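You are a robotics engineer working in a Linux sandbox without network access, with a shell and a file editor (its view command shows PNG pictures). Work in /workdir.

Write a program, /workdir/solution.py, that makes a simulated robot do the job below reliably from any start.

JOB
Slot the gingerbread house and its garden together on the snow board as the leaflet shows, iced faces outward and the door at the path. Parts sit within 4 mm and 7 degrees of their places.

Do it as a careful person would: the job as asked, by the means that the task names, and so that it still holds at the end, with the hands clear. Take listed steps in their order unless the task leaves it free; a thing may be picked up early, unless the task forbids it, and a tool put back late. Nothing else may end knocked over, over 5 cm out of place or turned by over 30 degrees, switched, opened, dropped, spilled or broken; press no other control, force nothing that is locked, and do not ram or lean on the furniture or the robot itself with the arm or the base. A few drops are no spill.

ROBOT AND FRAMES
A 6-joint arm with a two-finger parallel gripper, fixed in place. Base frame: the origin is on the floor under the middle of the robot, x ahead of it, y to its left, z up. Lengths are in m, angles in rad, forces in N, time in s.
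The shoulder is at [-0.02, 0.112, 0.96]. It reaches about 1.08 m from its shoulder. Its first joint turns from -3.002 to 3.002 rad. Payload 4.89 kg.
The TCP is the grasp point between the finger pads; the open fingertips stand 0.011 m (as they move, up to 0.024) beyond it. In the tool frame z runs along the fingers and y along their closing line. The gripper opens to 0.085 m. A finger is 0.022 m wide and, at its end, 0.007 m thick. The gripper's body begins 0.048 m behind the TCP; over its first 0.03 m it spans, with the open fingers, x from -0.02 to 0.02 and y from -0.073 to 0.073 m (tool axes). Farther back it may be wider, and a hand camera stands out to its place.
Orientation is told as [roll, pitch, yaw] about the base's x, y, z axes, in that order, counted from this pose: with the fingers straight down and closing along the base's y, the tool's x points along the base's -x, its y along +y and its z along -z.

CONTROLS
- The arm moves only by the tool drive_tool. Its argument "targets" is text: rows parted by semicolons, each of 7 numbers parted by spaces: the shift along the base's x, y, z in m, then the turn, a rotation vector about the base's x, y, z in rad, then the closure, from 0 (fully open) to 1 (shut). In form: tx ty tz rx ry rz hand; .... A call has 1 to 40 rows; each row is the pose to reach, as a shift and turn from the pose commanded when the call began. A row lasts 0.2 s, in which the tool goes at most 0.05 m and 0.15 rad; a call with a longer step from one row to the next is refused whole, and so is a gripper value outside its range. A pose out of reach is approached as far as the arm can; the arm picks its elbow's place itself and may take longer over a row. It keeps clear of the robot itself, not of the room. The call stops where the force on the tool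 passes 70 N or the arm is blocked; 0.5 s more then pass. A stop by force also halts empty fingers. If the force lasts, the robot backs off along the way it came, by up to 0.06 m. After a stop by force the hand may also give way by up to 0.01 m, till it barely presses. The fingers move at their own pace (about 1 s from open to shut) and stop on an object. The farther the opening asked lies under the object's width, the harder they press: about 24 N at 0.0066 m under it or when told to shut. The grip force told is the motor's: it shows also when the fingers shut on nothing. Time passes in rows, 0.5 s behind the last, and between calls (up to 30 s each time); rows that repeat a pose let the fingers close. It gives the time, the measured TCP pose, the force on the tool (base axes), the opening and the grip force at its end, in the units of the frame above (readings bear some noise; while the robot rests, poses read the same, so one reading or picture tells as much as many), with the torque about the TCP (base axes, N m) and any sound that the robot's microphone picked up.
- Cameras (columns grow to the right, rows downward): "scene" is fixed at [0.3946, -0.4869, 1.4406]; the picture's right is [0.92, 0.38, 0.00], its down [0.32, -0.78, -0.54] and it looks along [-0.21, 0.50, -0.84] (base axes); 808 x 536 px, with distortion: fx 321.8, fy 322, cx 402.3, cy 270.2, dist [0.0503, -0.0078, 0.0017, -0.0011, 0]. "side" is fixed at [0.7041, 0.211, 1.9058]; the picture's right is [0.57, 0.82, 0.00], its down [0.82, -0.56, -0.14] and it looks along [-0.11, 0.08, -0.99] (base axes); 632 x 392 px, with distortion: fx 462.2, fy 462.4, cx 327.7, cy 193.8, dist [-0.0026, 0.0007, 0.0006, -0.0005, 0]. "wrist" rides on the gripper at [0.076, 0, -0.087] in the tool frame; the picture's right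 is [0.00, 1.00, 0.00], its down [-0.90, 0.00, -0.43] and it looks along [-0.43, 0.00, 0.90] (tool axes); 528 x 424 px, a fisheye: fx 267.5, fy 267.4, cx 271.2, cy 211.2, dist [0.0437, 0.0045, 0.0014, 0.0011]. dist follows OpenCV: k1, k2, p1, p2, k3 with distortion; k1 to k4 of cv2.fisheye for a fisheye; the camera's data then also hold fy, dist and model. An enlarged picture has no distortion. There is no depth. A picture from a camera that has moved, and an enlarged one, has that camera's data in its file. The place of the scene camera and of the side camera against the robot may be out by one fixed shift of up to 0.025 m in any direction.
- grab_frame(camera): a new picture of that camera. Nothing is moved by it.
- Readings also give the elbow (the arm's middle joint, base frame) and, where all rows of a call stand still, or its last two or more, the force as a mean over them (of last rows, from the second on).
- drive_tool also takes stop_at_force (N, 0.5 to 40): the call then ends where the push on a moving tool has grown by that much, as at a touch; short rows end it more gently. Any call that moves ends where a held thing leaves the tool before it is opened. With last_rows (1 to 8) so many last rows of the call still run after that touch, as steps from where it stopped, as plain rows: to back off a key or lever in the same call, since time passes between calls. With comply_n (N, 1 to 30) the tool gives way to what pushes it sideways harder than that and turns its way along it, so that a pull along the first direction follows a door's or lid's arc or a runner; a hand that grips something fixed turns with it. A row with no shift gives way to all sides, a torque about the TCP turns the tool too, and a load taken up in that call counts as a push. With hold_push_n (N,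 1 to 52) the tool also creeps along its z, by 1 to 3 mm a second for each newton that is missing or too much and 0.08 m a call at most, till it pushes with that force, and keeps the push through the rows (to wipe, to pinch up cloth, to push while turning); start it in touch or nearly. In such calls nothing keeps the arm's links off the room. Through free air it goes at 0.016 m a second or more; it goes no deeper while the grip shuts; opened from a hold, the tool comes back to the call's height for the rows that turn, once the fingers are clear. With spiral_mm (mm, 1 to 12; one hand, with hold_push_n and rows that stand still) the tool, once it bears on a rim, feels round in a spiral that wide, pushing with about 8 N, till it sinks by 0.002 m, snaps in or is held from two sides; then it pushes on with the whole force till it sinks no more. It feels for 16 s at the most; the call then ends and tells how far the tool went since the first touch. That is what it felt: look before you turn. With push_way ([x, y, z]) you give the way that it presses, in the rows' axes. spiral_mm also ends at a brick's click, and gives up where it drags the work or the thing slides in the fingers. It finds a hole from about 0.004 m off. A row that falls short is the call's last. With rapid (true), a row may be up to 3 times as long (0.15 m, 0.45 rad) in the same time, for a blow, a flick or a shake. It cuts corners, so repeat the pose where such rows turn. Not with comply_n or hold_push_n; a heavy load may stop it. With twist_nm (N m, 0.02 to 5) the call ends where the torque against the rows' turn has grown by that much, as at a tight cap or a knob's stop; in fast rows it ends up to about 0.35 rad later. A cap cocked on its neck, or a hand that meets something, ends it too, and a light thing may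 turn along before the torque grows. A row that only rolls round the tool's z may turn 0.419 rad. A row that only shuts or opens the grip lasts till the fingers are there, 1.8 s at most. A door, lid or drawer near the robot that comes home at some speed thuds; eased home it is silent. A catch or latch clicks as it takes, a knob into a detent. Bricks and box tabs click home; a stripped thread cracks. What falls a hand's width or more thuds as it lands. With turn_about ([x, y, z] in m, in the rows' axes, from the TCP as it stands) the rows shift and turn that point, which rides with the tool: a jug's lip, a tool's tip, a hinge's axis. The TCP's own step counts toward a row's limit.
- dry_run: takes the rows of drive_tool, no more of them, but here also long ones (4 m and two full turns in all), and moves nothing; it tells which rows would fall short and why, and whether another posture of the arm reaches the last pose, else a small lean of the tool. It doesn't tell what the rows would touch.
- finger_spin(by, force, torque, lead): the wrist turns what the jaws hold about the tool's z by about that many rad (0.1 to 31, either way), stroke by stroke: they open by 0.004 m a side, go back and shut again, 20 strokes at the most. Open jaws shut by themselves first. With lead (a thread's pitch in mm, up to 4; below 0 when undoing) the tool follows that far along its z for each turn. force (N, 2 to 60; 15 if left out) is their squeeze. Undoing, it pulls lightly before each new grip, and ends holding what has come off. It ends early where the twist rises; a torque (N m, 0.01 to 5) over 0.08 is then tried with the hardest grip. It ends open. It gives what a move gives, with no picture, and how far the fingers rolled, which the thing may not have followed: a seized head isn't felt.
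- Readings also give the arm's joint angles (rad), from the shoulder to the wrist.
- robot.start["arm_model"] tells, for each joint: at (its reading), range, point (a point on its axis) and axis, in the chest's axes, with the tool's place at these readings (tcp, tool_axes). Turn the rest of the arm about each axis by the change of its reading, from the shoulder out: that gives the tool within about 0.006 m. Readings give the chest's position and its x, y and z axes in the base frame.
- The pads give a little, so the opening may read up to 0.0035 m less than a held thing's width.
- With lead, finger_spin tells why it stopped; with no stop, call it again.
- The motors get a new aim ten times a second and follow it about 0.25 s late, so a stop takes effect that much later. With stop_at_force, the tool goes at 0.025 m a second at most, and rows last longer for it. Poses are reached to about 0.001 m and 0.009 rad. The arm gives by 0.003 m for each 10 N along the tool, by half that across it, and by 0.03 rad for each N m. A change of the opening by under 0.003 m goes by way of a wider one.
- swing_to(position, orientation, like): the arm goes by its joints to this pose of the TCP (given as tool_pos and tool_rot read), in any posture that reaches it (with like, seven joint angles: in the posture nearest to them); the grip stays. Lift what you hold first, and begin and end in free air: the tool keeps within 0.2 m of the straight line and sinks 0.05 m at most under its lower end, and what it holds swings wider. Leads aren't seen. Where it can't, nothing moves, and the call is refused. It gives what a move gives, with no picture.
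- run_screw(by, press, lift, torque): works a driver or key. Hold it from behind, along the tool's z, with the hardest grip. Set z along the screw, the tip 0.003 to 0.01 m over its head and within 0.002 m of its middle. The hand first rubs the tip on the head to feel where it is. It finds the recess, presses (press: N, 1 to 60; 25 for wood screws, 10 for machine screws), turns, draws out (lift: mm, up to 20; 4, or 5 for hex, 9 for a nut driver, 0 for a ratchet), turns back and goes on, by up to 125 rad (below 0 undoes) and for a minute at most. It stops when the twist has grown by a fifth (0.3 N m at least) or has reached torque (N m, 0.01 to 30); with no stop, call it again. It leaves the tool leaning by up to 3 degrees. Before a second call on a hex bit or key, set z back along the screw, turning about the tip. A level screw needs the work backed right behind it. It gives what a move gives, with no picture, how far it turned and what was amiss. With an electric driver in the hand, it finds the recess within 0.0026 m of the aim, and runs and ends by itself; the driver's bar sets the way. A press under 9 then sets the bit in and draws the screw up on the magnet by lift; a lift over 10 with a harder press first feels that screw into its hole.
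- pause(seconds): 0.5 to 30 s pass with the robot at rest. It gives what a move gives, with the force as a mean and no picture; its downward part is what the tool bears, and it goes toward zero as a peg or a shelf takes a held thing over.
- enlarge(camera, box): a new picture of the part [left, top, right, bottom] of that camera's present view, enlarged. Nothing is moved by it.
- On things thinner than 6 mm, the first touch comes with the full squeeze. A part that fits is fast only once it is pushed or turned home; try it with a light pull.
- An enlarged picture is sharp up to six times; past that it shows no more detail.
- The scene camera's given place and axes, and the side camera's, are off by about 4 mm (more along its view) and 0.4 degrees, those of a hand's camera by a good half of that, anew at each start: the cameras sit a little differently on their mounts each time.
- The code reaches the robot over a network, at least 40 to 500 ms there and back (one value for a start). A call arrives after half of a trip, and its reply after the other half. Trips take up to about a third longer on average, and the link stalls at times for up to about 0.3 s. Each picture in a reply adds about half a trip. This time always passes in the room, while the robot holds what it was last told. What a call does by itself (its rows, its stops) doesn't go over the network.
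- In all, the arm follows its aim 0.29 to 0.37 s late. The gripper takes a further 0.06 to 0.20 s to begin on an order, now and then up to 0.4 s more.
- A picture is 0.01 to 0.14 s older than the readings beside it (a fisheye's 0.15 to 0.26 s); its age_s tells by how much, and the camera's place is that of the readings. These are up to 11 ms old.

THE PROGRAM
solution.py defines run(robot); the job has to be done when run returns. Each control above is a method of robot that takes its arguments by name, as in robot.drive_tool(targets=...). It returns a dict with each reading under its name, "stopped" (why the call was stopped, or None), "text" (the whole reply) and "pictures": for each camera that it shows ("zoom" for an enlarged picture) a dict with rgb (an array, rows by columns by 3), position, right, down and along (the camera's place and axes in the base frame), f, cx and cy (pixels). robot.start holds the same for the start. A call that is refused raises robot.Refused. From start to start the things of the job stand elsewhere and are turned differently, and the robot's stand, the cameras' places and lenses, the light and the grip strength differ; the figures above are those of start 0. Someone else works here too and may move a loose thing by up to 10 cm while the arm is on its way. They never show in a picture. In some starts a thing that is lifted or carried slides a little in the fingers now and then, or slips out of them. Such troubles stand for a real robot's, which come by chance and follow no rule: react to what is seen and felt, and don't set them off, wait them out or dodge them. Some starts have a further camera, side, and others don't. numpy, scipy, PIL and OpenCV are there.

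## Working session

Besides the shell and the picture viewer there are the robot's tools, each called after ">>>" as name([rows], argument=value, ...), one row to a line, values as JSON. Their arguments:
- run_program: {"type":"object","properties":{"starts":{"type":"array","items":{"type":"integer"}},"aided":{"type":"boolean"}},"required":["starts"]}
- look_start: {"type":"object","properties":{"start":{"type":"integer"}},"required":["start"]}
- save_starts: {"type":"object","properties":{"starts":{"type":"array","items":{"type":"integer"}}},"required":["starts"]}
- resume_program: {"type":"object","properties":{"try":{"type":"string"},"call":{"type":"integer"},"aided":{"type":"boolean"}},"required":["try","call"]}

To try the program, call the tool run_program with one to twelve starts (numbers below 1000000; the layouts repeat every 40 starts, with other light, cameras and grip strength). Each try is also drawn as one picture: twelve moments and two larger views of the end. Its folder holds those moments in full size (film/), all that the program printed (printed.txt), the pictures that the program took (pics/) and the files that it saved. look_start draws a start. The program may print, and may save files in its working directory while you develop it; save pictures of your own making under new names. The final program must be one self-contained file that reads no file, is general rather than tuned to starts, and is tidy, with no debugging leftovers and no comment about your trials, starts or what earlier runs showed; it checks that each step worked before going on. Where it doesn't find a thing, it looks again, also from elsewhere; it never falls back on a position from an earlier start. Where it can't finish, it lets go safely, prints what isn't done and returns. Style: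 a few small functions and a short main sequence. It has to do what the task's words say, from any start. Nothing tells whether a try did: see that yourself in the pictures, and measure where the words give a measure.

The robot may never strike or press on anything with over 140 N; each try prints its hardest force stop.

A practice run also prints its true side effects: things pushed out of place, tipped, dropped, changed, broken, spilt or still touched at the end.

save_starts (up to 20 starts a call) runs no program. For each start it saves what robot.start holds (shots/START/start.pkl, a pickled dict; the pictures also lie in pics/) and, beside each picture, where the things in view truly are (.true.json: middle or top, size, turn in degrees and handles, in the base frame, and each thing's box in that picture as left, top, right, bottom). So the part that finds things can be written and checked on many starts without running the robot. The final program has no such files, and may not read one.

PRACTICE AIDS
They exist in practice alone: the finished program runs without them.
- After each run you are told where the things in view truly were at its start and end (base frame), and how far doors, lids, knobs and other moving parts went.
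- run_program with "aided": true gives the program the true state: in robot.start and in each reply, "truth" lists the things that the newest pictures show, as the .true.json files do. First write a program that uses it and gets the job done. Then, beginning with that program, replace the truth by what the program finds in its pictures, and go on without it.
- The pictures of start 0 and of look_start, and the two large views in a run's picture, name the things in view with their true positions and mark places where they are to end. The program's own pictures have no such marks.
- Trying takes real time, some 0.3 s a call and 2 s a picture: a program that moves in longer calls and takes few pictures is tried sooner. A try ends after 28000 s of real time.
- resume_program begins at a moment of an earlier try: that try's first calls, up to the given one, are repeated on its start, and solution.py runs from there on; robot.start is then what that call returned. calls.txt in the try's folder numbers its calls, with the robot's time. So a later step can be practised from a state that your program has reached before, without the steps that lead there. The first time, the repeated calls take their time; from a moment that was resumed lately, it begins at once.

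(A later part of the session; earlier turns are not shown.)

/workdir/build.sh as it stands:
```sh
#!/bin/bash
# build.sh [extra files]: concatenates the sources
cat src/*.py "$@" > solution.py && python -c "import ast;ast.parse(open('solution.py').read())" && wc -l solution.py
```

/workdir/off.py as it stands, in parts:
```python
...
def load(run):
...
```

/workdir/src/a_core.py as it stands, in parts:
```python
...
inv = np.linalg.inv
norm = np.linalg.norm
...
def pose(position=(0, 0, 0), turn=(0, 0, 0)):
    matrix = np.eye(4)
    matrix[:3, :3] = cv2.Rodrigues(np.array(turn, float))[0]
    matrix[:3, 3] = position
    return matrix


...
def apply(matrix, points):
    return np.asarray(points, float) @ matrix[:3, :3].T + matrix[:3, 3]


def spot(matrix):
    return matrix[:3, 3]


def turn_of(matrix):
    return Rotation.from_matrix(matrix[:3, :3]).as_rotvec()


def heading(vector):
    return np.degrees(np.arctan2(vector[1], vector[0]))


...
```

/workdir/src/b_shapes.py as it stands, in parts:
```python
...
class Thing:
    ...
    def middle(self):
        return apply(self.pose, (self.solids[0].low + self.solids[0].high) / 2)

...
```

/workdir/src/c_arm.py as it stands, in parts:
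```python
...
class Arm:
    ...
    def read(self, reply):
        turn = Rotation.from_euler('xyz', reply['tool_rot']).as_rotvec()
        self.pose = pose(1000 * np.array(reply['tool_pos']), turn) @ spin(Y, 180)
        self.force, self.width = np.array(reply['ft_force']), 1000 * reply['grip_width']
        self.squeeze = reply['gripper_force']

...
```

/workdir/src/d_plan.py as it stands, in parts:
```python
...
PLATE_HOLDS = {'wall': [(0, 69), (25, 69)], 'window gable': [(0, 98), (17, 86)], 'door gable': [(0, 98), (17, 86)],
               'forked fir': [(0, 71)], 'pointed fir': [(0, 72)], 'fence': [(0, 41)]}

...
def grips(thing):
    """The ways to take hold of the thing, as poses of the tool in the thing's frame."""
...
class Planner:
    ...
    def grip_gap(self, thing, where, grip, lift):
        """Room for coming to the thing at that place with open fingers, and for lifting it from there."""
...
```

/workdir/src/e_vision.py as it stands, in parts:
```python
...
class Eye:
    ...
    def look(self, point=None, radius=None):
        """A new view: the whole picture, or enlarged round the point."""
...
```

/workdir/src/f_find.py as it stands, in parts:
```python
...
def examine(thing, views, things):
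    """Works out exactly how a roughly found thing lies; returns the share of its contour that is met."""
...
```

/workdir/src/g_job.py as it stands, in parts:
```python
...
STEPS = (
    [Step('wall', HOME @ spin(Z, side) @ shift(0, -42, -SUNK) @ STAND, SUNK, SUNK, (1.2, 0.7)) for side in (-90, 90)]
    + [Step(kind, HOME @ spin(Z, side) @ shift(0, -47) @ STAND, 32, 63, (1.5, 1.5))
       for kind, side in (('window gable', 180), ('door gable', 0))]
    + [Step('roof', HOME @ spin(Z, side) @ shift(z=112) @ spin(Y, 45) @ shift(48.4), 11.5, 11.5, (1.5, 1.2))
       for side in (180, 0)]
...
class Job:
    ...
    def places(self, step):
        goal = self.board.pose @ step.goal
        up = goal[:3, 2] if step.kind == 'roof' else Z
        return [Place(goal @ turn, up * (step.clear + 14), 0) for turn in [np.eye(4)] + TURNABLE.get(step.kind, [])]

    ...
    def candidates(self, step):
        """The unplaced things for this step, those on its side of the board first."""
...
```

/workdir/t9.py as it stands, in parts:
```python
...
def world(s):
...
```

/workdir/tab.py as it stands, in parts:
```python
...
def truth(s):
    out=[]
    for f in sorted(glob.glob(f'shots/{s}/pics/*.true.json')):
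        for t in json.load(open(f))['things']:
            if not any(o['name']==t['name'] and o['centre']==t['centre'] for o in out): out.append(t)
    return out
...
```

```bash
cd /workdir; cat src/g_job.py; cat dev.py
```

```text
# ---------------------------------------------------------------- the job

Step = namedtuple('Step', 'kind goal rim clear slack')
HOME = shift(*HOUSE)
STEPS = (
    [Step('wall', HOME @ spin(Z, side) @ shift(0, -42, -SUNK) @ STAND, SUNK, SUNK, (1.2, 0.7)) for side in (-90, 90)]
    + [Step(kind, HOME @ spin(Z, side) @ shift(0, -47) @ STAND, 32, 63, (1.5, 1.5))
       for kind, side in (('window gable', 180), ('door gable', 0))]
    + [Step('roof', HOME @ spin(Z, side) @ shift(z=112) @ spin(Y, 45) @ shift(48.4), 11.5, 11.5, (1.5, 1.2))
       for side in (180, 0)]
    + [Step('stick', HOME @ shift(z=120.3) @ STAND, 0, 4, (1, 1)),
       Step('forked fir', shift(*FIR_GROOVE, -SUNK) @ STAND, SUNK, SUNK, (1.2, 0.7)),
       Step('pointed fir', shift(*FIR_GROOVE) @ spin(Z, 90) @ STAND, 33, 66, (1.5, 1.5))]
    + [Step('lollipop', shift(*at, 46 - SUNK), SUNK, SUNK, (1.3, 1.3)) for at in HOLES]
    + [Step('fence', shift(*at, -SUNK) @ STAND, SUNK, SUNK, (1.2, 0.7)) for at in FENCE_GROOVES])
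TURNABLE = {'stick': [spin(Y, 180)], 'forked fir': [spin(Y, 180)], 'pointed fir': [spin(Y, 180)],
            'lollipop': [spin(Z, angle) for angle in range(15, 360, 15)]}
LOOSE_KINDS = {'roof': 2, 'stick': 1, 'lollipop': 2}
TRIES = [(0, 0), (0, 0), (0, 1), (0, -1), (1, 0), (-1, 0), (0, 0), (1, 1), (-1, -1), (-1, 1), (1, -1), (0, 2), (0, -2)]


class Job:
    def __init__(self, robot):
        self.arm = Arm(robot)
        self.wrist, self.scene = Eye(self.arm, 'wrist'), Eye(self.arm, 'scene')
        self.planner = Planner(self.arm, 740)
        self.things = self.planner.things
        self.board = self.top = self.held = self.hold = self.grip = None
        self.done = {}

    # ------------------------------------------------------------ moving

    def travel(self, target, opening=None):
        """Takes the tool, with what it holds, to the target by a free way."""
        opening = self.arm.opening if opening is None else opening
        load = carried(self.hold, self.held.beads()) if self.held else None
        way = self.planner.way(self.arm.aim, target, max(opening, self.arm.width), load, [self.held])
        if way is None:
            raise Trouble('there is no free way')
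        self.arm.opening = opening
        if not self.arm.move(*way, target):
            raise Trouble('the arm was stopped on its way')

    def go_to_see(self, point, distance, yaw=0, lean=0):
        tool = spin(Z, yaw) @ spin(Y, 180 + lean)
        camera = tool @ CAMERA
        self.travel(self.planner.raised(pose(point - distance * camera[:3, 2] - spot(camera)) @ tool), 85)

    def on_board(self, x, y, z=-THICK):
        return apply(self.board.pose, (x, y, z))

    # ------------------------------------------------------------ finding the things

    def find_board(self):
        for y in (250, 0, 500, -250):
            centre = np.array([700, y, self.planner.table])
            self.go_to_see(centre, 480, lean=5)
            self.wrist.adapt(self.wrist.look(), centre + grid(range(-200, 200, 10), range(-400, 400, 10), [0]))
            view = self.wrist.look()
            board = search('board', [view], [], centre, 450, range(-135, -44, 4))
            if board and fit([board], [view], [], (10, 10, 10, 0, 0, 4), reaches=(10, 5, 3)) > 0.5:
                self.board = board
                self.things.append(board)
                return view
        raise Trouble('the snow board was not found')

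    def calibrate(self, views, reaches):
        """Finds the board's place and the hand camera's error from views of the board from several sides."""
        met = fit([self.board], views, [], (10, 10, 10, 0, 0, 4), reaches=reaches, mount_loose=(4,) * 3 + (0.4,) * 3)
        if met < 0.6:
            raise Trouble('the views of the snow board do not agree')
        self.planner.table = self.on_board(0, 0)[2]

    def calibrate_scene(self):
        """Finds the error of the fixed camera from where it shows the board; tells whether that worked."""
        view = self.scene.look(self.on_board(0, 0), 210)
        self.scene.adapt(view, self.on_board(0, 0) + grid(range(-220, 220, 6), range(-220, 220, 6), [0]))
        seen = search('board', [view], [], self.on_board(0, 0), 260, [heading(self.board.pose[:3, 0])])
        if seen:
            self.scene.mount = inv(view.told) @ pose(spot(self.board.pose) - spot(seen.pose)) @ view.camera()
        return seen and fit([self.board], [view], self.things, (0,) * 6, reaches=(8, 5, 3, 1.5, 1, 0.7),
                            mount_loose=(15,) * 3 + (0.4,) * 3) > 0.6

    def survey(self):
        wide, close, racks = [self.find_board()], [], []
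        yaw = heading(self.board.pose[:3, 0])
        for turn, lean, distance in ((0, 0, 270), (120, -25, 270), (180, 0, 270), (90, 25, 300)):
            self.go_to_see(self.on_board(0, 0, 0), distance, yaw + turn, lean)
            close.append(self.wrist.look(self.on_board(0, 0, 0), 150))
        self.go_to_see(self.on_board(0, 130), 350, yaw + 90, 10)
        wide.append(self.wrist.look())
        self.calibrate(close, (8, 5, 3, 1.5, 1))
        for side in (1, -1):
            self.go_to_see(self.on_board(side * 420, 40), 400, yaw + 90, 10)
            wide.append(self.wrist.look())
            rack = search('rack', wide, self.things, self.on_board(side * 260, 0), 220, yaw + np.arange(-32, 33, 4))
            if rack is None:
                raise Trouble('a rack was not found')
            self.go_to_see(spot(rack.pose), 300, yaw + 90)
            wide.append(self.wrist.look())
            racks.append((rack, self.wrist.look(apply(rack.pose, (0, 20, 20)), 130)))
        self.calibrate(close + wide, (2, 1, 0.7))
        self.take_stock(racks)
        self.top = table_top(wide, self.on_board(0, 0))
        leaflet = search('leaflet', wide, self.things, self.on_board(0, 260), 330, yaw + np.arange(-24, 25, 3))
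        self.things += [leaflet] if leaflet else []
        self.find_loose(wide, self.on_board(0, 0), 660)
        self.scene_works = self.calibrate_scene()

    def take_stock(self, racks):
        """Adds the racks with their plates, and tells the gables apart and the fir halves."""
        firs, gables = [], []
        for rack, view in racks:
            rack.pose[2, 3] = self.board.pose[2, 3]
            plates = stock(rack, view, self.things)
            if plates is None:
                raise Trouble('the plates in a rack were not recognised')
            self.things += [rack, *plates]
            firs.append((fork_in(plates[1], view, self.things), plates[1]))
            gables.append((-window_in(plates[3], view, self.things), plates[3]))
        for kind, pair in (('forked fir', firs), ('door gable', gables)):
            thing = max(pair, key=lambda entry: entry[0])[1]
            thing.kind, thing.solids = kind, SHAPES[kind]

    def find_loose(self, views, centre, half):
        """Adds those of the roofs, the stick and the lollipops that are still missing and show in the views."""
        for kind, count in LOOSE_KINDS.items():
            for _ in range(count - sum(thing.kind == kind for thing in self.things)):
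                thing = search(kind, views, self.things, centre, half, within=self.top)
                if thing and examine(thing, views, self.things) > 0.15:
                    self.things.append(thing)
                    if kind == 'stick' and not any(other.kind == 'rest' for other in self.things):
                        under = spot(thing.pose) * (1, 1, 0) + Z * self.planner.table
                        self.things.append(Thing('rest', frame(under, thing.pose[:3, 2], Z)))

    def look_for(self, kind, near):
        """Looks round the place, then over the whole table, till all things of that kind are known."""
        stations = [(near, 300, 0), (near, 300, 70), (near, 300, -70)]
        stations += [(self.on_board(x, 60), 380, turn) for turn in (0, 60) for x in (420, 210, 0, -210, -420)]
        for centre, distance, turn in stations:
            if sum(thing.kind == kind for thing in self.things) == LOOSE_KINDS[kind]:
                return
            try:
                self.go_to_see(centre, distance, heading(centre) + turn, 10)
            except Trouble:
                continue
            self.find_loose([self.wrist.look()], centre * (1, 1, 0) + Z * self.planner.table, 300)

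    # ------------------------------------------------------------ choosing

    def places(self, step):
        goal = self.board.pose @ step.goal
        up = goal[:3, 2] if step.kind == 'roof' else Z
        return [Place(goal @ turn, up * (step.clear + 14), 0) for turn in [np.eye(4)] + TURNABLE.get(step.kind, [])]

    def direct(self, thing, step):
        """A grip that serves from where the thing is to its place in the step, with that place; or None."""
        choices = grips(thing)
        if thing.kind == 'lollipop':
            choices = [grip._replace(cost=grip.cost + 3 * abs(grip.tool[2, 1]))
                       for grip in choices if grip.tool[2, 0] < -0.4]
        return self.planner.transfer(thing, self.places(step), choices)

    def detour(self, thing, step):
        """A grip and a free place on the table from where the thing can go on to its place; or None."""
        height, resting = (9, spin(Y, 81)) if thing.kind == 'lollipop' else (0, np.eye(4))
        others = [other for other in self.things if other is not thing]
        spots = sorted(grid(range(-480, 481, 40), range(-168, 200, 40)), key=lambda at: norm(at - (0, -168)))
        spots = [at for at in spots if self.top.distance(self.on_board(*at)[None])[0] < -35]
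        useful = []
        for at, yaw in product(spots, (-90, 90, 0, 180, -45, -135)):
            parked = Thing(thing.kind, self.board.pose @ shift(*at, height - THICK) @ spin(Z, yaw) @ resting)
            beads = carried(parked.pose, parked.beads())
            if min(other.gap(beads, 10) for other in others) < 10 or len(useful) > 30:
                continue
            useful.append(parked)
            plan = self.planner.transfer(thing, [Place(parked.pose, parked.lift, 0)], grips(thing))
            where, thing.pose = thing.pose, parked.pose
            onward = plan and self.direct(thing, step)
            thing.pose = where
            if onward:
                return plan
        return None

    # ------------------------------------------------------------ handling

    def check_place(self, thing):
        """Refines the thing's pose from where the hand is now; tells whether the thing is still there."""
        focus = apply(self.arm.pose, (15, 0, HOVER + 25))
        view = self.wrist.look(focus, 50 if thing.kind == 'lollipop' else 90)
        if thing.base is None:
            views = [view] + ([self.scene.look(thing.middle(), 100)] if self.scene_works else [])
            return examine(thing, views[:1], self.things) > 0.4
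        group = [other for other in self.things if thing.base in (other, other.base)]
        fit(group, [view], self.things, (1.5, 1.5, 0.5, 0, 0, 0.5), thing.base.pose, (3, 1.5, 1))
        return fit([thing], [view], self.things, (0.7, 0.2, 0.7, 0.5, 0.1, 0.5), reaches=(2, 1, 0.7)) > 0.3

    def close_on(self, thing, grip):
        """Shuts the fingers with a squeeze that suits the thing; tells whether they hold it."""
        fragile = 'fir' in thing.kind
        self.arm.open_to(grip.width - (0.9 if fragile else 4))
        for _ in range(3):
            if fragile and self.arm.squeeze < 1.5:
                self.arm.open_to(self.arm.opening - 0.35)
        return self.holds(grip)

    def holds(self, grip):
        return self.arm.squeeze > 0.7 and -2.5 < self.arm.width - grip.width < 2

    def pick(self, thing, grip):
        """Takes the thing and lifts it clear; tells whether that worked."""
        expected = thing.pose @ grip.tool
        self.travel(expected @ shift(z=-HOVER), grip.opening)
        if not self.check_place(thing):
            self.lost(thing)
            return False
        tool = thing.pose @ grip.tool
        if thing.kind == 'lollipop':
            tool = pose(spot(thing.pose) - apply(expected, spot(inv(grip.tool)))) @ expected
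        if apart(tool, expected)[0] > 5 or apart(thing.pose @ grip.tool, expected)[1] > 8:
            return False
        self.arm.move(tool @ shift(z=-FINGERTIP), step=15)
        self.arm.settle(tool @ shift(z=-FINGERTIP), within=1)
        if self.arm.move(tool, step=5, stop_at_force=8):
            self.arm.settle(tool, within=0.9)
            if self.close_on(thing, grip):
                miss = inv(self.arm.pose) @ tool
                self.hold = pose(spot(miss) * (1, 0, 1), turn_of(miss) * Y) @ inv(tool) @ thing.pose
                self.held, self.grip = thing, grip
                self.arm.move(pose(thing.lift) @ tool, step=6)
                return True
        self.arm.open_to(grip.opening)
        self.arm.move(tool @ shift(z=-HOVER), step=10)
        return False

    def lost(self, thing):
        if thing.kind not in LOOSE_KINDS:
            raise Trouble('the %s is not where it was' % thing.kind)
        self.things.remove(thing)
        self.look_for(thing.kind, thing.middle())

    def check_hold(self):
        """Measures how the thing sits in the fingers now."""
        thing = self.held
        if not self.holds(self.grip):
            raise Trouble('the %s has left the fingers' % thing.kind)
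        thing.pose = self.arm.pose @ self.hold
        views = [self.wrist.look(apply(self.arm.pose, (20, 0, 50)), 50 if thing.kind == 'lollipop' else 80)]
        views += [self.scene.look(thing.middle(), 100)] if self.scene_works else []
        tool = views[0].tool
        thing.pose = tool @ self.hold
        others = [other for other in self.things if other is not thing]
        wobble = 2 if thing.kind in ('roof', 'lollipop') else 0.3
        fit([thing], views, others, (2, 0.3, 2, wobble, 2, wobble), tool @ shift(z=12), (3, 1.5, 1, 0.7))
        self.hold = inv(tool) @ thing.pose

    def lower(self, seat, up, heights, force):
        """Lowers the held thing through these heights over its seat; tells whether it met nothing."""
        before = self.arm.force
        rows = [pose(up * height) @ seat @ inv(self.hold) for height in [*heights, heights[-1], heights[-1]]]
        return self.arm.drive(rows, stop_at_force=2 * force) and (self.arm.force - before) @ up < force

    def insert(self, step, place):
        """Feels the held thing into its place; tells whether it sits there."""
        thing, up = self.held, unit(place.lift)
        force = 1.5 if 'fir' in thing.kind else 2.5
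        lead = (0, 0, -46) if thing.kind == 'lollipop' else (0, 0, 0)
        for offset in TRIES:
            along = place.pose[:3, 0]
            aside = offset[0] * step.slack[0] * along + offset[1] * step.slack[1] * np.cross(up, along)
            seat = pose(aside) @ place.pose
            above = pose(up * (step.clear + 3)) @ seat @ inv(self.hold)
            self.arm.move(above, step=10)
            self.arm.settle(above, apply(self.hold, lead), 0.4)
            heights = [*np.arange(step.clear + 2, step.clear - 3, -1), *np.arange(step.clear - 3, step.rim + 3, -4),
                       *np.arange(min(step.rim + 3, step.clear - 3), max(step.rim - 4, 0), -1)]
            entered = not step.rim or self.lower(seat, up, heights, force)
            if entered:
                self.lower(seat, up, [*np.arange(step.rim - 4, 3, -3), 3, 2, 1, 0.2], 2 * force)
                self.check_hold()
                if self.sits(thing, place.pose, 2):
                    return True
            self.arm.move(pose(place.lift) @ seat @ inv(self.hold), step=8)
            self.check_hold()
        return False

    def sits(self, thing, goal, within):
        distance, angle = apart(thing.pose, goal)
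        if thing.kind in ('lollipop', 'stick'):
            angle = np.degrees(np.arccos(min(abs(thing.pose[:3, 2] @ goal[:3, 2]), 1)))
        return distance < within and angle < 1.7 * within

    def let_go(self, place):
        thing, self.held = self.held, None
        thing.pose, thing.lift = self.arm.pose @ self.hold, place.lift
        self.arm.open_to(self.grip.opening)
        self.arm.move(self.arm.aim @ shift(z=-HOVER), step=12)

    def carry(self, place):
        self.travel(pose(place.lift) @ place.pose @ inv(self.hold))
        self.check_hold()

    def park(self, thing, step):
        """Lays the thing down where it can be taken with a better grip."""
        plan = self.detour(thing, step)
        if plan is None:
            raise Trouble('the %s cannot be taken where it lies' % thing.kind)
        if self.pick(thing, plan[0]):
            self.carry(plan[1])
            self.arm.move(shift(z=5) @ plan[1].pose @ inv(self.hold), step=10)
            self.lower(plan[1].pose, Z, np.arange(4, -0.1, -1), 2.5)
            self.let_go(plan[1])

    def candidates(self, step):
        """The unplaced things for this step, those on its side of the board first."""
        if step.kind in LOOSE_KINDS:
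            self.look_for(step.kind, self.on_board(0, 0))
        found = [thing for thing in self.things if thing.kind == step.kind and thing not in self.done.values()]
        if not found:
            raise Trouble('no %s was found' % step.kind)
        return sorted(found, key=lambda thing: apply(inv(self.board.pose), thing.middle())[0])

    def do(self, number):
        step = STEPS[number]
        for _ in range(8):
            thing = self.candidates(step)[0]
            plan = self.direct(thing, step)
            if plan is None:
                self.park(thing, step)
            elif self.pick(thing, plan[0]):
                self.carry(plan[1])
                if not self.insert(step, plan[1]):
                    raise Trouble('the %s does not go into its place' % step.kind)
                self.let_go(plan[1])
                thing.base = self.board
                view = self.wrist.look(apply(self.arm.pose, (15, 0, HOVER + 25)), 90)
                met = fit([thing], [view], self.things, (1, 1, 1, 1, 1, 1), reaches=(3, 1.5, 1))
                if met > 0.3 and self.sits(thing, plan[1].pose, 3):
                    self.done[number] = thing
                    return
        raise Trouble('the %s could not be put in its place' % step.kind)


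def run(robot):
    job = Job(robot)
    try:
        job.survey()
        for number in range(len(STEPS)):
            job.do(number)
    except Trouble as trouble:
        print('Stopped:', trouble)

# ================================================================ development only
import pickle as _pickle, time as _time, traceback as _tb
_LOG = []
class _Logged:
    def __init__(self, robot):
        self._r, self.start, self.Refused = robot, robot.start, robot.Refused
        _LOG.append(('start', {}, robot.start))
    def __getattr__(self, name):
        def call(**kw):
            reply = getattr(self._r, name)(**kw)
            _LOG.append((name, kw, reply))
            if reply.get('stopped') or 'crash' in reply['text'] or 'thud' in reply['text']:
                print('   call', len(_LOG) - 1, name, 'STOPPED', reply.get('stopped'), [l for l in reply['text'].split('\n') if 'sound' in l or 'crash' in l or 'thud' in l])
            return reply
        return call
def _dump():
    out = []
    for name, kw, reply in _LOG:
        reply = dict(reply)
        reply['pictures'] = {k: {a: b for a, b in dict(p).items() if a != 'rgb'} for k, p in (reply.get('pictures') or {}).items()}
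        out.append((name, kw, reply))
    _pickle.dump(out, open('log.pkl', 'wb'))
_run = run
def run(robot):
    np.set_printoptions(suppress=True, precision=2, linewidth=170)
    try:
        _run(_Logged(robot))
    except Exception:
        print(_tb.format_exc())
    finally:
        _dump()
```

View /workdir/start0/pics/000_side.png

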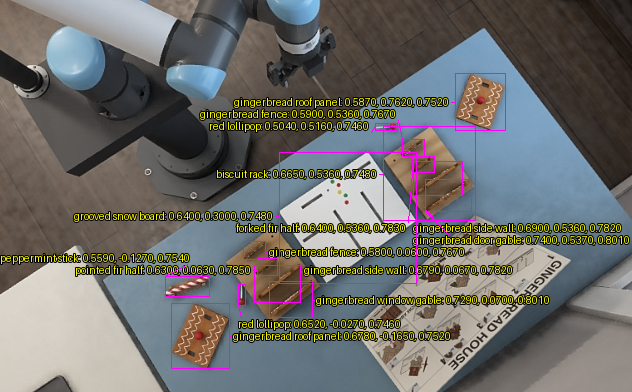

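```bash
cd /workdir; cat t9.py; cat off.py; cat tab.py; ls runs runs/010* | head -60; python - <<'E'
import json
d=json.load(open('start0/pics/000_side.json'));print(d)
E
ls shots/0/pics; cat shots/0/pics/*scene.true.json | head -c 5000
```

```text
# planner feasibility on the true layouts
exec(open('off.py').read())
from tab import truth
def world(s):
    class R: start=pickle.load(open(f'shots/{s}/start.pkl','rb'))
    job=Job(R); T=truth(s); th=job.things
    C=lambda t:np.array(t['centre'])*1e3
    for w in [t for t in T if 'wall' in t['name']]:
        P=pose(C(w)*(1,1,0)+Z*756)@spin(Z,w['yaw'])@shift(0,-25); rack=Thing('rack',P); th.append(rack)
    ys=sorted(th,key=lambda r:r.pose[1,3])
    B=np.mean([spot(r.pose) for r in th],0); b=[t for t in T if 'board' in t['name']]
    B=C(b[0]) if b else np.array([round((B[0]-25-40)/50)*50+40,round(B[1]/50)*50,0])
    job.board=Thing('board',shift(B[0],B[1],756)@spin(Z,-90)); 
    for r,ks in zip(ys,(('pointed fir','window gable'),('forked fir','door gable'))):
        th+=[Thing(k,r.pose@shift(0,RACK_ROWS[k.split()[-1]],-11)@STAND,r) for k in ('fence','wall')+ks]
    th.append(job.board); th.append(Thing('leaflet',job.board.pose@shift(0,107+75+97,-16)@spin(Z,90)@STAND))
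    for t in T:
        if 'roof' in t['name']: th.append(Thing('roof',pose(C(t)-12*Z)@spin(Z,t['yaw'])))
        if 'pepper' in t['name']:
            th.append(Thing('stick',pose(C(t))@spin(Z,t['yaw']+90)@STAND)); th.append(Thing('rest',pose(C(t)-14*Z)@spin(Z,t['yaw'])))
        if 'lolli' in t['name']:
            p=pose(C(t))@spin(Z,t['yaw']-90)@spin(Y,t['tilt'])@shift(z=18.5); p[2,3]=max(p[2,3],749); th.append(Thing('lollipop',p))
    job.top=Prism('t',box(B[0]+90,B[1],600,1200),(0,2000))
    job.arm.aim=shift(600,250,1050)@spin(Y,180)
    return job
def lean(tool): return np.degrees(np.arccos(-tool[2,2].clip(-1,1)))
if __name__=='__main__':
  for s in map(int,sys.argv[1:]):
    job=world(s); out=[]; t0=time.time()
    for n,step in enumerate(STEPS):
        th=job.candidates(step)[0]; txt=step.kind[:4]
        for k in range(2):
            plan=job.direct(th,step); fin=plan is not None
            if not fin and th.kind in('roof','lollipop'): plan=job.detour(th,step); txt+='*'
            if plan is None: txt+=' NONE'; th.pose=job.places(step)[0].pose; break
            g,p=plan; a=th.pose@g.tool; b=p.pose@g.tool
            w1=job.planner.way(job.arm.aim,a@shift(z=-HOVER),g.opening); w2=job.planner.way(pose(th.lift)@a,pose(p.lift)@b,g.width,carried(inv(g.tool),th.beads()),[th])
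            txt+=' %.0f>%.0f'%(lean(a),lean(b))+('' if w1 else ' NOWAY1')+('' if w2 else ' NOWAY2')
            th.pose=p.pose; job.arm.aim=b@shift(z=-HOVER)
            if fin: break
        job.done[n]=th
        if not txt.endswith(' 0>0'): out.append(txt)
    print(s,' | '.join(out),'%.0fs'%(time.time()-t0),flush=True)
"""offline helpers: exec this"""
import pickle,glob,time,sys,json,os
exec(''.join(open(f).read() for f in sorted(glob.glob('/workdir/src/*.py'))))
np.set_printoptions(suppress=True,precision=2,linewidth=170)
def load(run):
    L=pickle.load(open(f'/workdir/runs/{run}/log.pkl','rb'))
    files=sorted(f for f in glob.glob(f'/workdir/runs/{run}/pics/*.png') if not os.path.basename(f).startswith('000'))
    k=0
    for i,(name,kw,r) in enumerate(L):
        for cam,p in r['pictures'].items():
            f=f'/workdir/runs/{run}/pics/000_{cam}.png' if i==0 else files[k]
            k+=i>0
            p['rgb']=cv2.imread(f)[:,:,::-1].copy(); p['file']=f
    return L
class Fake:
    class Refused(Exception): pass
    def __init__(s,L): s.start=L[0][2]
def views_of(L):
    arm=Arm(Fake(L)); eye=Eye(arm); V=[]
    for name,kw,r in L[1:]:
        if 'tool_pos' in r: arm.read(r)
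        for p in r['pictures'].values(): V.append(View(eye,p))
    return arm,eye,V
def draw(view,group,things=(),scale=1.5,reach=1.5,mask=True):
    im=np.clip(view.picture['rgb'][:,:,::-1]*(1-.35*(view.free<.5)*mask)[...,None]+np.array([60,0,0])*((view.free<.5)*mask)[...,None],0,255).astype(np.uint8)
    im=cv2.resize(im,None,fx=scale,fy=scale,interpolation=cv2.INTER_CUBIC)
    for t in group:
        for c in view.outline(t,[*group,*things]):
            e=view.edges(*c,reach); uv=view.project(e.points)
            miss=abs(np.sum((uv-e.pixels)*e.normals,1))/np.maximum(e.scale,2)
            for p,f,m in zip(uv,e.found,miss):
                cv2.circle(im,tuple(np.int32(((p+.5)*scale-.5)*16)),20,(0,255,0) if f and m<.4 else (0,255,255) if f else (255,0,255),-1,cv2.LINE_AA,4)
    return im
def sheet(ims,n,out='/workdir/tmp_m.png'):
    H=max(i.shape[0] for i in ims);W=max(i.shape[1] for i in ims)
    cs=[np.pad(i,((0,H-i.shape[0]),(0,W-i.shape[1]),(0,0))) for i in ims]
    while len(cs)%n: cs.append(cs[0]*0)
    cv2.imwrite(out,np.vstack([np.hstack(cs[i:i+n]) for i in range(0,len(cs),n)]))
def desc(t): return '%s %s yaw %.1f'%(t.kind,t.middle().round(1),heading(t.pose[:3,2 if t.kind in('lollipop','stick') else 0]))
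import pickle,sys,json,glob
import numpy as np
def truth(s):
    out=[]
    for f in sorted(glob.glob(f'shots/{s}/pics/*.true.json')):
        for t in json.load(open(f))['things']:
            if not any(o['name']==t['name'] and o['centre']==t['centre'] for o in out): out.append(t)
    return out
if __name__=='__main__':
  for s in range(40):
    d=pickle.load(open(f'shots/{s}/start.pkl','rb'))
    T=truth(s)
    b=[(t['centre'],t['size'],t['yaw']) for t in T if 'board' in t['name']]
    print(s,'tool',d['tool_pos'],d['tool_rot'],'chest',d['chest position'][2],len(d['pictures']),b,len(T))
runs:
003_start0
004_start15
005_start0
006_start0
007_start0
008_start0
009_start0
010_start0
010_start17
010_start29
010_start34
010_start4
010_start9

runs/010_start0:
calls.txt
film
film.png
log.pkl
pics
printed.txt
solution.py

runs/010_start17:
calls.txt
film
film.png
log.pkl
pics
printed.txt
solution.py

runs/010_start29:
calls.txt
film
film.png
log.pkl
pics
printed.txt
solution.py

runs/010_start34:
calls.txt
film
film.png
log.pkl
pics
printed.txt
solution.py

runs/010_start4:
calls.txt
film
film.png
log.pkl
pics
printed.txt
solution.py

{'position': [0.7041, 0.211, 1.9058], 'right': [0.5673, 0.8235, 0.0], 'down': [0.8159, -0.5621, -0.1355], 'along': [-0.1116, 0.0769, -0.9908], 'f': 462.2, 'cx': 327.7, 'cy': 193.8, 'fy': 462.4, 'dist': [-0.0026, 0.0007, 0.0006, -0.0005, 0], 'model': 'radial', 'age_s': 0.038}
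000_scene.json
000_scene.png
000_scene.true.json
000_side.json
000_side.png
000_side.true.json
000_wrist.json
000_wrist.png
000_wrist.true.json
{"time_s": 0.0, "things": [{"name": "gingerbread side wall", "centre": [0.69, 0.536, 0.782], "size": [0.128, 0.007, 0.074], "yaw": -90.0, "tilt": 0, "foot_top_z": [0.745, 0.819], "box": [612, 137, 629, 180]}, {"name": "gingerbread door gable", "centre": [0.74, 0.537, 0.801], "size": [0.124, 0.007, 0.112], "yaw": -90.0, "tilt": 0, "foot_top_z": [0.745, 0.857], "box": [630, 141, 656, 185]}, {"name": "gingerbread roof panel", "centre": [0.587, 0.762, 0.752], "size": [0.096, 0.128, 0.024], "yaw": 35.0, "tilt": 0, "foot_top_z": [0.74, 0.764], "box": [565, 111, 609, 137]}, {"name": "gingerbread fence", "centre": [0.59, 0.536, 0.767], "size": [0.06, 0.007, 0.045], "yaw": -90.0, "tilt": 0, "foot_top_z": [0.745, 0.79], "box": [579, 146, 588, 166]}, {"name": "forked fir half", "centre": [0.64, 0.536, 0.783], "size": [0.06, 0.007, 0.077], "yaw": -90.0, "tilt": 0, "foot_top_z": [0.745, 0.822], "box": [595, 143, 611, 170]}, {"name": "red lollipop", "centre": [0.504, 0.516, 0.746], "size": [0.018, 0.018, 0.055], "yaw": 148.0, "tilt": 81, "foot_top_z": [0.733, 0.759], "box": [545, 154, 559, 164]}, {"name": "gingerbread side wall", "centre": [0.679, 0.067, 0.782], "size": [0.128, 0.007, 0.074], "yaw": -86.0, "tilt": 0, "foot_top_z": [0.745, 0.819], "box": [596, 250, 616, 308]}, {"name": "gingerbread window gable", "centre": [0.729, 0.07, 0.801], "size": [0.124, 0.007, 0.112], "yaw": -86.0, "tilt": 0, "foot_top_z": [0.745, 0.857], "box": [619, 258, 650, 315]}, {"name": "gingerbread roof panel", "centre": [0.678, -0.165, 0.752], "size": [0.096, 0.128, 0.024], "yaw": 33.0, "tilt": 0, "foot_top_z": [0.74, 0.764], "box": [553, 342, 627, 413]}, {"name":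 "gingerbread fence", "centre": [0.58, 0.06, 0.767], "size": [0.06, 0.007, 0.045], "yaw": -86.0, "tilt": 0, "foot_top_z": [0.745, 0.79], "box": [553, 258, 564, 285]}, {"name": "pointed fir half", "centre": [0.63, 0.063, 0.785], "size": [0.06, 0.007, 0.08], "yaw": -86.0, "tilt": 0, "foot_top_z": [0.745, 0.825], "box": [574, 264, 592, 290]}, {"name": "red lollipop", "centre": [0.652, -0.027, 0.746], "size": [0.018, 0.018, 0.055], "yaw": -152.0, "tilt": 81, "foot_top_z": [0.731, 0.761], "box": [571, 307, 593, 325]}, {"name": "peppermint stick", "centre": [0.559, -0.127, 0.754], "size": [0.012, 0.012, 0.11], "yaw": -13.0, "tilt": 90, "foot_top_z": [0.748, 0.76], "box": [522, 316, 547, 358]}, {"name": "grooved snow board", "centre": [0.64, 0.3, 0.748], "size": [0.274, 0.215, 0.016], "yaw": -90.0, "tilt": 0, "foot_top_z": [0.74, 0.756], "box": [541, 174, 634, 266]}, {"name": "biscuit rack", "centre": [0.665, 0.536, 0.748], "size": [0.15, 0.19, 0.016], "yaw": -90.0, "tilt": 0, "foot_top_z": [0.74, 0.756], "box": [570, 144, 640, 193]}]}
```

```bash
cd /workdir; sed -i "s/'pointed fir': \[(0, 72)\]/'pointed fir': [(0, 80)]/" src/d_plan.py
cat > t10.py <<'E'
exec(open('t9.py').read().split("if __name__")[0])
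for s in map(int,sys.argv[1:]):
    job=world(s)
    for th in [t for t in job.things if t.kind=='lollipop']:
        res=[]
        G=grips(th)
        for phase in (0,1):
            if phase==1:
                keep={t:t.pose for t in job.things}
                job.done={}
                for n,step in enumerate(STEPS[:9]):
                    t=job.candidates(step)[0]; t.pose=job.places(step)[0].pose; job.done[n]=t
            g=np.array([job.planner.grip_gap(th,th.pose,gr,th.lift) for gr in G])
            res.append('%d/%d best %.1f'%((g>0.5).sum(),len(g),g.max()))
        for t,p in keep.items(): t.pose=p
        job.done={}
        loc=apply(inv(job.board.pose),spot(th.pose))
        print(s,spot(th.pose).round(),'board',loc.round(),'dir %.0f'%heading(th.pose[:3,2]),res,flush=True)
E
(python t10.py 0 1 3 4 > o1.txt &  python t10.py 5 10 12 17 34 > o2.txt; wait); cat o1.txt o2.txt
```

```text
0 [514. 531. 749.] board [-231. -126.   -7.] dir 58 ['270/408 best 5.0', '283/408 best 5.0']
0 [643. -11. 749.] board [311.   3.  -7.] dir 118 ['0/408 best -7.3', '0/408 best -7.3']
1 [636. 563. 749.] board [-263.   -4.   -7.] dir -57 ['0/408 best 0.5', '0/408 best 0.5']
1 [665. -62. 749.] board [362.  25.  -7.] dir 114 ['208/408 best 5.0', '293/408 best 5.0']
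3 [1006.  401.  749.] board [-251.  266.   -7.] dir 66 ['0/408 best -6.3', '0/408 best -7.7']
3 [889. 107. 749.] board [ 43. 149.  -7.] dir 70 ['243/408 best 5.0', '57/408 best 5.0']
4 [871. 604. 749.] board [-254.  231.   -7.] dir 157 ['0/408 best -6.1', '4/408 best 4.1']
4 [579. 461. 749.] board [-111.  -61.   -7.] dir 77 ['0/408 best -5.4', '0/408 best -5.2']
5 [725. 369. 749.] board [-169.  185.   -7.] dir -149 ['0/408 best -2.6', '0/408 best -2.6']
5 [ 617. -290.  749.] board [490.  77.  -7.] dir 167 ['295/408 best 5.0', '297/408 best 5.0']
10 [757. 437. 749.] board [-187.  217.   -7.] dir 52 ['0/408 best -5.2', '0/408 best -5.1']
10 [792. 285. 749.] board [-35. 252.  -7.] dir -39 ['0/408 best -6.0', '0/408 best -6.0']
12 [578. 276. 749.] board [  24. -112.   -7.] dir 109 ['0/408 best -2.6', '0/408 best -2.6']
12 [931. 127. 749.] board [173. 241.  -7.] dir 179 ['0/408 best -6.2', '0/408 best -20.2']
17 [733. 338. 749.] board [-188.   43.   -7.] dir -20 ['10/408 best 4.6', '11/408 best 4.6']
17 [899.  66. 749.] board [ 84. 209.  -7.] dir -20 ['0/408 best -5.9', '0/408 best -5.4']
34 [703. 510. 765.] board [-310.  -87.    9.] dir -161 ['303/408 best 5.0', '319/408 best 5.0']
34 [640. -45. 749.] board [ 245. -150.   -7.] dir -80 ['301/408 best 5.0', '302/408 best 5.0']
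```

```bash
cd /workdir; cat t7.py; python - <<'E'
from tab import truth
for s in (0,4,3,10):
    for t in truth(s):
        if any(k in t['name'] for k in ('lolli','board','rack','wall')): print(s,t['name'],t['centre'],t['yaw'],t['tilt'],t['box'])
E
ls runs/010_start0/pics runs/010_start4/pics | head -70
```

```text
exec(open('off.py').read())
from tab import truth
for s in map(int,sys.argv[1:]):
    L=load(f'010_start{s}'); arm,eye,V=views_of(L); t0=time.time()
    T=truth(s)
    board=search('board',V[:1],[],np.array([680,250,740]),450,range(-130,-49,4))
    print(s,desc(board))
    print(fit([board],V[:1],[],(10,10,3,.1,.1,4),reaches=(10,5,3)),desc(board))
    print(fit([board],V[1:5],[],(10,10,10,.02,.02,4),reaches=(8,5,3,1.5,1,.7),mount_loose=(4,4,4,.4,.4,.4)),desc(board),spot(eye.mount),np.degrees(turn_of(eye.mount)),time.time()-t0)
    c=spot(board.pose)-Z*16; things=[board]; wide=[V[i] for i in (0,5,7,8,10,11)]
    yaw=heading(board.pose[:3,0]); rv=[]
    for side,v in ((1,V[6]),(-1,V[9])):
        rack=search('rack',wide,things,apply(board.pose,(side*250,0,-16)),200,yaw+np.arange(-32,33,4))
        print('  ',desc(rack),end=' -> '); pl=stock(rack,v,things); print(desc(rack)); things+=[rack]+pl
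        print('   window',window_in(pl[3],v,things),'fork',fork_in(pl[1],v,things)); rv.append(draw(v,[rack]+pl,things))
    print(time.time()-t0)
    leaf=search('leaflet',wide,things,apply(board.pose,(0,260,-16)),330,yaw+np.arange(-24,25,3)); print('  ',leaf and desc(leaf)); things.append(leaf)
    top=table_top(wide,c); print('   top',top.low,top.high,len(top.start))
    for kind in ('roof','roof','stick','lollipop','lollipop','roof','stick','lollipop'):
        t=search(kind,wide,things,c,660,within=top); sc=search.score
        if t is None: print('  no',kind); continue
        m=examine(t,wide,things); things.append(t)
        tt=min((x for x in T if kind in x['name']),key=lambda x:norm(1000*np.array(x['centre'])-t.middle()))
        print('  ',desc(t),'met %.2f score %.2f'%(m,sc),'true',tt['centre'],tt['yaw'],apply(t.pose,(0,0,-18.5)) if kind=='lollipop' else '',round(time.time()-t0,1))
    sheet([draw(v,things,scale=1.5) for v in (V[0],V[7],V[11])]+rv+[draw(V[3],[board])],3)
0 gingerbread side wall [0.69, 0.536, 0.782] -90.0 0 [612, 137, 629, 180]
0 red lollipop [0.504, 0.516, 0.746] 148.0 81 [545, 154, 559, 164]
0 gingerbread side wall [0.679, 0.067, 0.782] -86.0 0 [596, 250, 616, 308]
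0 red lollipop [0.652, -0.027, 0.746] -152.0 81 [571, 307, 593, 325]
0 grooved snow board [0.64, 0.3, 0.748] -90.0 0 [541, 174, 634, 266]
0 biscuit rack [0.665, 0.536, 0.748] -90.0 0 [570, 144, 640, 193]
4 gingerbread side wall [0.733, 0.587, 0.782] -85.0 0 [341, 388, 397, 433]
4 red lollipop [0.888, 0.597, 0.746] -113.0 81 [344, 357, 351, 375]
4 gingerbread side wall [0.685, 0.112, 0.782] -92.0 0 [525, 335, 574, 368]
4 red lollipop [0.575, 0.443, 0.746] 167.0 81 [451, 457, 476, 468]
4 biscuit rack [0.66, 0.112, 0.748] -92.0 0 [504, 335, 608, 416]
3 gingerbread side wall [0.705, 0.423, 0.782] -72.0 0 [533, 182, 557, 223]
3 red lollipop [0.999, 0.384, 0.746] 156.0 81 [640, 222, 648, 235]
3 gingerbread side wall [0.727, -0.088, 0.782] -90.0 0 [573, 303, 600, 371]
3 red lollipop [0.883, 0.09, 0.746] 160.0 81 [627, 287, 636, 304]
3 biscuit rack [0.682, 0.415, 0.748] -72.0 0 [496, 198, 573, 233]
3 grooved snow board [0.74, 0.15, 0.748] -90.0 0 [520, 235, 625, 317]
10 gingerbread side wall [0.599, 0.538, 0.782] -82.0 0 [350, 384, 406, 436]
10 red lollipop [0.746, 0.423, 0.746] 142.0 81 [390, 344, 411, 353]
10 gingerbread side wall [0.622, 0.006, 0.782] -91.0 0 [542, 305, 590, 339]
10 red lollipop [0.778, 0.296, 0.746] 51.0 81 [435, 317, 443, 334]
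10 biscuit rack [0.597, 0.006, 0.748] -91.0 0 [521, 308, 624, 380]
runs/010_start0/pics:
000_scene.json
000_scene.png
000_side.json
000_side.png
000_wrist.json
000_wrist.png
002_wrist.json
002_wrist.png
005_zoom.json
005_zoom.png
007_zoom.json
007_zoom.png
010_zoom.json
010_zoom.png
014_zoom.json
014_zoom.png
016_wrist.json
016_wrist.png
017_zoom.json
017_zoom.png
020_wrist.json
020_wrist.png
023_wrist.json
023_wrist.png
024_zoom.json
024_zoom.png
026_wrist.json
026_wrist.png
029_wrist.json
029_wrist.png

runs/010_start4/pics:
000_scene.json
000_scene.png
000_side.json
000_side.png
000_wrist.json
000_wrist.png
002_wrist.json
002_wrist.png
005_zoom.json
005_zoom.png
007_zoom.json
007_zoom.png
010_zoom.json
010_zoom.png
014_zoom.json
014_zoom.png
016_wrist.json
016_wrist.png
017_zoom.json
017_zoom.png
020_wrist.json
020_wrist.png
023_wrist.json
023_wrist.png
024_zoom.json
024_zoom.png
026_wrist.json
026_wrist.png
029_wrist.json
029_wrist.png
```

```bash
cd /workdir; sed -i "s/eye=Eye(arm); V=\[\]/eye=Eye(arm,'wrist'); V=[]/" off.py; sed -i 's/; sc=search.score/; sc=0/' t7.py; (python t7.py 0 > o1.txt 2>&1 & python t7.py 4 >o2.txt 2>&1; wait); cat o1.txt o2.txt
```

```text
0 board [641. 301. 748.] yaw -90.0
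1.0 board [639.6 300.7 752.2] yaw -90.0
0.9854838709677419 board [639.9 300.1 747.9] yaw -90.1 [ 0.03 -1.14  4.18] [ 0.06 -0.09  0.  ] 1.6946077346801758
   rack [652.6  66.1 747.9] yaw -86.1 -> rack [654.6  65.1 747.6] yaw -86.2
   window 0.7170002421742097 fork -0.6621200889547812
   rack [665.2 533.1 747.9] yaw -90.1 -> rack [665.2 536.3 747.6] yaw -89.8
   window 0.0 fork 0.588608282908801
3.4831578731536865
   leaflet [944.9 377.8 872.5] yaw 8.9
   top [ 429.89 -294.85 -260.13] [1114.89  895.15 1739.87] 7
   roof [ 678.3 -166.3  743.6] yaw 32.4 met 0.57 score 0.00 true [0.678, -0.165, 0.752] 33.0  10.5
   roof [587.8 763.6 743.9] yaw 35.2 met 0.51 score 0.00 true [0.587, 0.762, 0.752] 35.0  15.6
   stick [ 558.5 -127.   755.6] yaw 76.9 met 0.53 score 0.00 true [0.559, -0.127, 0.754] -13.0  21.6
   lollipop [513.7 532.6 749.8] yaw 58.1 met 0.81 score 0.00 true [0.504, 0.516, 0.746] 148.0 [504.1  517.1  746.61] 26.4
   lollipop [667.4 -37.  749.2] yaw -32.4 met 0.75 score 0.00 true [0.652, -0.027, 0.746] -152.0 [651.92 -27.14 746.77] 30.7
  no roof
   stick [ 558.5 -126.9  755.4] yaw 78.0 met 0.58 score 0.00 true [0.559, -0.127, 0.754] -13.0  38.4
  no lollipop
4 board [740. 352. 748.] yaw -90.0
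1.0 board [741.2 351.7 746.8] yaw -90.2
0.9865853658536585 board [740.4 350.3 747.9] yaw -90.2 [ 0.63 -0.07 -4.11] [ 0.04 -0.23  0.12] 1.5694267749786377
   rack [659.4 113.3 747.7] yaw -94.2 -> rack [659.6 112.9 747.9] yaw -92.5
   window 0.6965834802098612 fork -0.6228878648233487
   rack [706.4 583.3 748.1] yaw -86.2 -> rack [709.  585.  747.5] yaw -85.5
   window 0.0 fork 0.5270885175968717
3.6899118423461914
   leaflet [1039.4  364.3  872.4] yaw 2.8
   top [ 530.38 -239.72 -260.1 ] [1130.38  950.28 1739.9 ] 4
   roof [959.  -50.3 743.3] yaw 140.5 met 0.60 score 0.00 true [0.958, -0.049, 0.752] 141.0  9.6
   roof [743.3 799.  743.7] yaw 122.8 met 0.47 score 0.00 true [0.741, 0.798, 0.752] 123.0  16.1
   stick [655.4 -42.1 754.7] yaw -58.2 met 0.50 score 0.00 true [0.655, -0.042, 0.754] 32.0  21.8
   lollipop [579.3 461.8 749.4] yaw 77.3 met 0.72 score 0.00 true [0.575, 0.443, 0.746] 167.0 [575.36 444.2  745.52] 27.1
   lollipop [872.4 603.9 749.2] yaw 151.1 met 0.52 score 0.00 true [0.888, 0.597, 0.746] -113.0 [888.53 595.03 747.57] 40.3
  no roof
   stick [655.9 -42.  754.6] yaw -58.1 met 0.61 score 0.00 true [0.655, -0.042, 0.754] 32.0  49.4
  no lollipop
```

```bash
cd /workdir; python - <<'E'
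import re
p='src/g_job.py'; s=open(p).read()
s=s.replace("        self.done = {}\n","        self.done, self.scene_works = {}, False\n")
s=s.replace("""            views = [view] + ([self.scene.look(thing.middle(), 100)] if self.scene_works else [])
            return examine(thing, views[:1], self.things) > 0.4""","""            return examine(thing, [view], self.things) > 0.4""")
open(p,'w').write(s)
E
cat > dev.py <<'E'

# ================================================================ development only
import pickle as _pickle, time as _time, traceback as _tb
_LOG = []
_STATE = {'time': 0, 'truth': None, 'snaps': []}
def _say(*a): print('[%d t%.0f]' % (len(_LOG) - 1, _STATE['time']), *a)
class _Logged:
    def __init__(self, robot):
        self._r, self.start, self.Refused = robot, robot.start, robot.Refused
        _LOG.append(('start', {}, robot.start))
    def __getattr__(self, name):
        def call(**kw):
            reply = getattr(self._r, name)(**kw)
            _LOG.append((name, kw, reply))
            _STATE['time'] = reply.get('time_s', _STATE['time'])
            if reply.get('truth'): _STATE['truth'] = reply['truth']
            noise = [l for l in reply['text'].split('\n') if 'sound' in l or 'crash' in l or 'thud' in l]
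            if reply.get('stopped') or noise:
                _say(name, 'STOPPED', reply.get('stopped'), noise, reply.get('ft_force'))
            return reply
        return call
def _desc(t):
    return '%s %s yaw %.1f' % (t.kind, t.middle().round(1), heading(t.pose[:3, 2 if t.kind in ('lollipop', 'stick') else 0]))
def _rel(a, b):
    d = inv(a) @ b
    return '%s %s' % (spot(d).round(2), np.degrees(turn_of(d)).round(2))
def _truth(t):
    T = _STATE['truth']
    if not T: return ''
    T = T['things'] if isinstance(T, dict) else T
    c = t.middle() if t.kind != 'lollipop' else apply(t.pose, (0, 0, -18.5))
    if t.kind == 'roof': c = apply(t.pose, (0, 0, 12))
    T = [x for x in T if t.kind.split()[-1] in x['name']]
    if not T: return ''
    x = min(T, key=lambda x: norm(1000 * np.array(x['centre']) - c))
    return 'belief-true %s tilt %s' % ((c - 1000 * np.array(x['centre'])).round(1), x['tilt'])
def _snap(job, label):
    _STATE['snaps'].append(dict(label=label, call=len(_LOG) - 1, things=[(t.kind, t.pose.copy(), job.things.index(t.base) if t.base in job.things else None) for t in job.things],
        wrist=job.wrist.mount.copy(), scene=job.scene.mount.copy(), balance=(job.wrist.balance, job.scene.balance), table=job.planner.table,
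        top=None if job.top is None else job.top.start, hold=job.hold, held=job.things.index(job.held) if job.held else None))
def _trace(cls, name, after):
    if not hasattr(cls, name): return
    inner = getattr(cls, name)
    def outer(self, *a, **k):
        before = dict(hold=getattr(self, 'hold', None), pose=a[0].pose.copy() if a and isinstance(a[0], Thing) else None, cpu=_time.process_time(), force=self.arm.force)
        result = inner(self, *a, **k)
        text = after(self, a, result, before)
        if text: _say(name, text)
        if name in _SNAP: _snap(self, name)
        return result
    setattr(cls, name, outer)
_SNAP = ('survey', 'check_place', 'check_hold', 'do', 'look_for', 'check_seat')
_lean = lambda tool: np.degrees(np.arccos(np.clip(-tool[2, 2], -1, 1)))
_plan = lambda j, a, r, b: '%s: ' % _desc(a[0]) + ('NONE' if r is None else 'lean %.0f>%.0f' % (_lean(a[0].pose @ r[0].tool), _lean(r[1].pose @ r[0].tool))) + ' cpu %.1f' % (_time.process_time() - b['cpu'])
_trace(Job, 'survey', lambda j, a, r, b: 'scene %s mount %s cpu %.0f\n    ' % (j.scene_works, spot(j.scene.mount).round(1), _time.process_time() - b['cpu']) + '\n    '.join(_desc(t) for t in j.things if t.base is None))
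_trace(Job, 'direct', lambda j, a, r, b: r is not None and _plan(j, a, r, b))
_trace(Job, 'detour', _plan)
_trace(Job, 'check_place', lambda j, a, r, b: '%s moved %s %s' % (r, _rel(b['pose'], a[0].pose), _truth(a[0])))
_trace(Job, 'close_on', lambda j, a, r, b: '%s width %.1f squeeze %.1f force %s' % (r, j.arm.width, j.arm.squeeze, j.arm.force))
_trace(Job, 'check_hold', lambda j, a, r, b: 'moved %s w %.1f sq %.1f %s' % (_rel(b['hold'], j.hold), j.arm.width, j.arm.squeeze, _truth(j.held)))
_trace(Job, 'lower', lambda j, a, r, b: '%s at %s dF %s' % (r, _rel(a[0], j.arm.pose @ j.hold), j.arm.force - b['force']))
_trace(Job, 'sits', lambda j, a, r, b: '%s %s %s' % (r, _rel(a[1], a[0].pose), _truth(a[0])))
_trace(Job, 'lost', lambda j, a, r, b: a[0].kind)
_trace(Job, 'do', lambda j, a, r, b: 'DONE %s cpu %.0f' % (STEPS[a[0]].kind, _time.process_time() - b['cpu']))
def _dump():
    out = []
    for name, kw, reply in _LOG:
        reply = dict(reply)
        reply['pictures'] = {k: {a: b for a, b in dict(p).items() if a != 'rgb'} for k, p in (reply.get('pictures') or {}).items()}
        out.append((name, kw, reply))
    _pickle.dump(out, open('log.pkl', 'wb'))
    _pickle.dump(_STATE['snaps'], open('snaps.pkl', 'wb'))
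_run = run
def run(robot):
    np.set_printoptions(suppress=True, precision=2, linewidth=170)
    try:
        _run(_Logged(robot))
    except Exception:
        print(_tb.format_exc())
    finally:
        _dump()
E
./build.sh dev.py
```

```text
1222 solution.py
```

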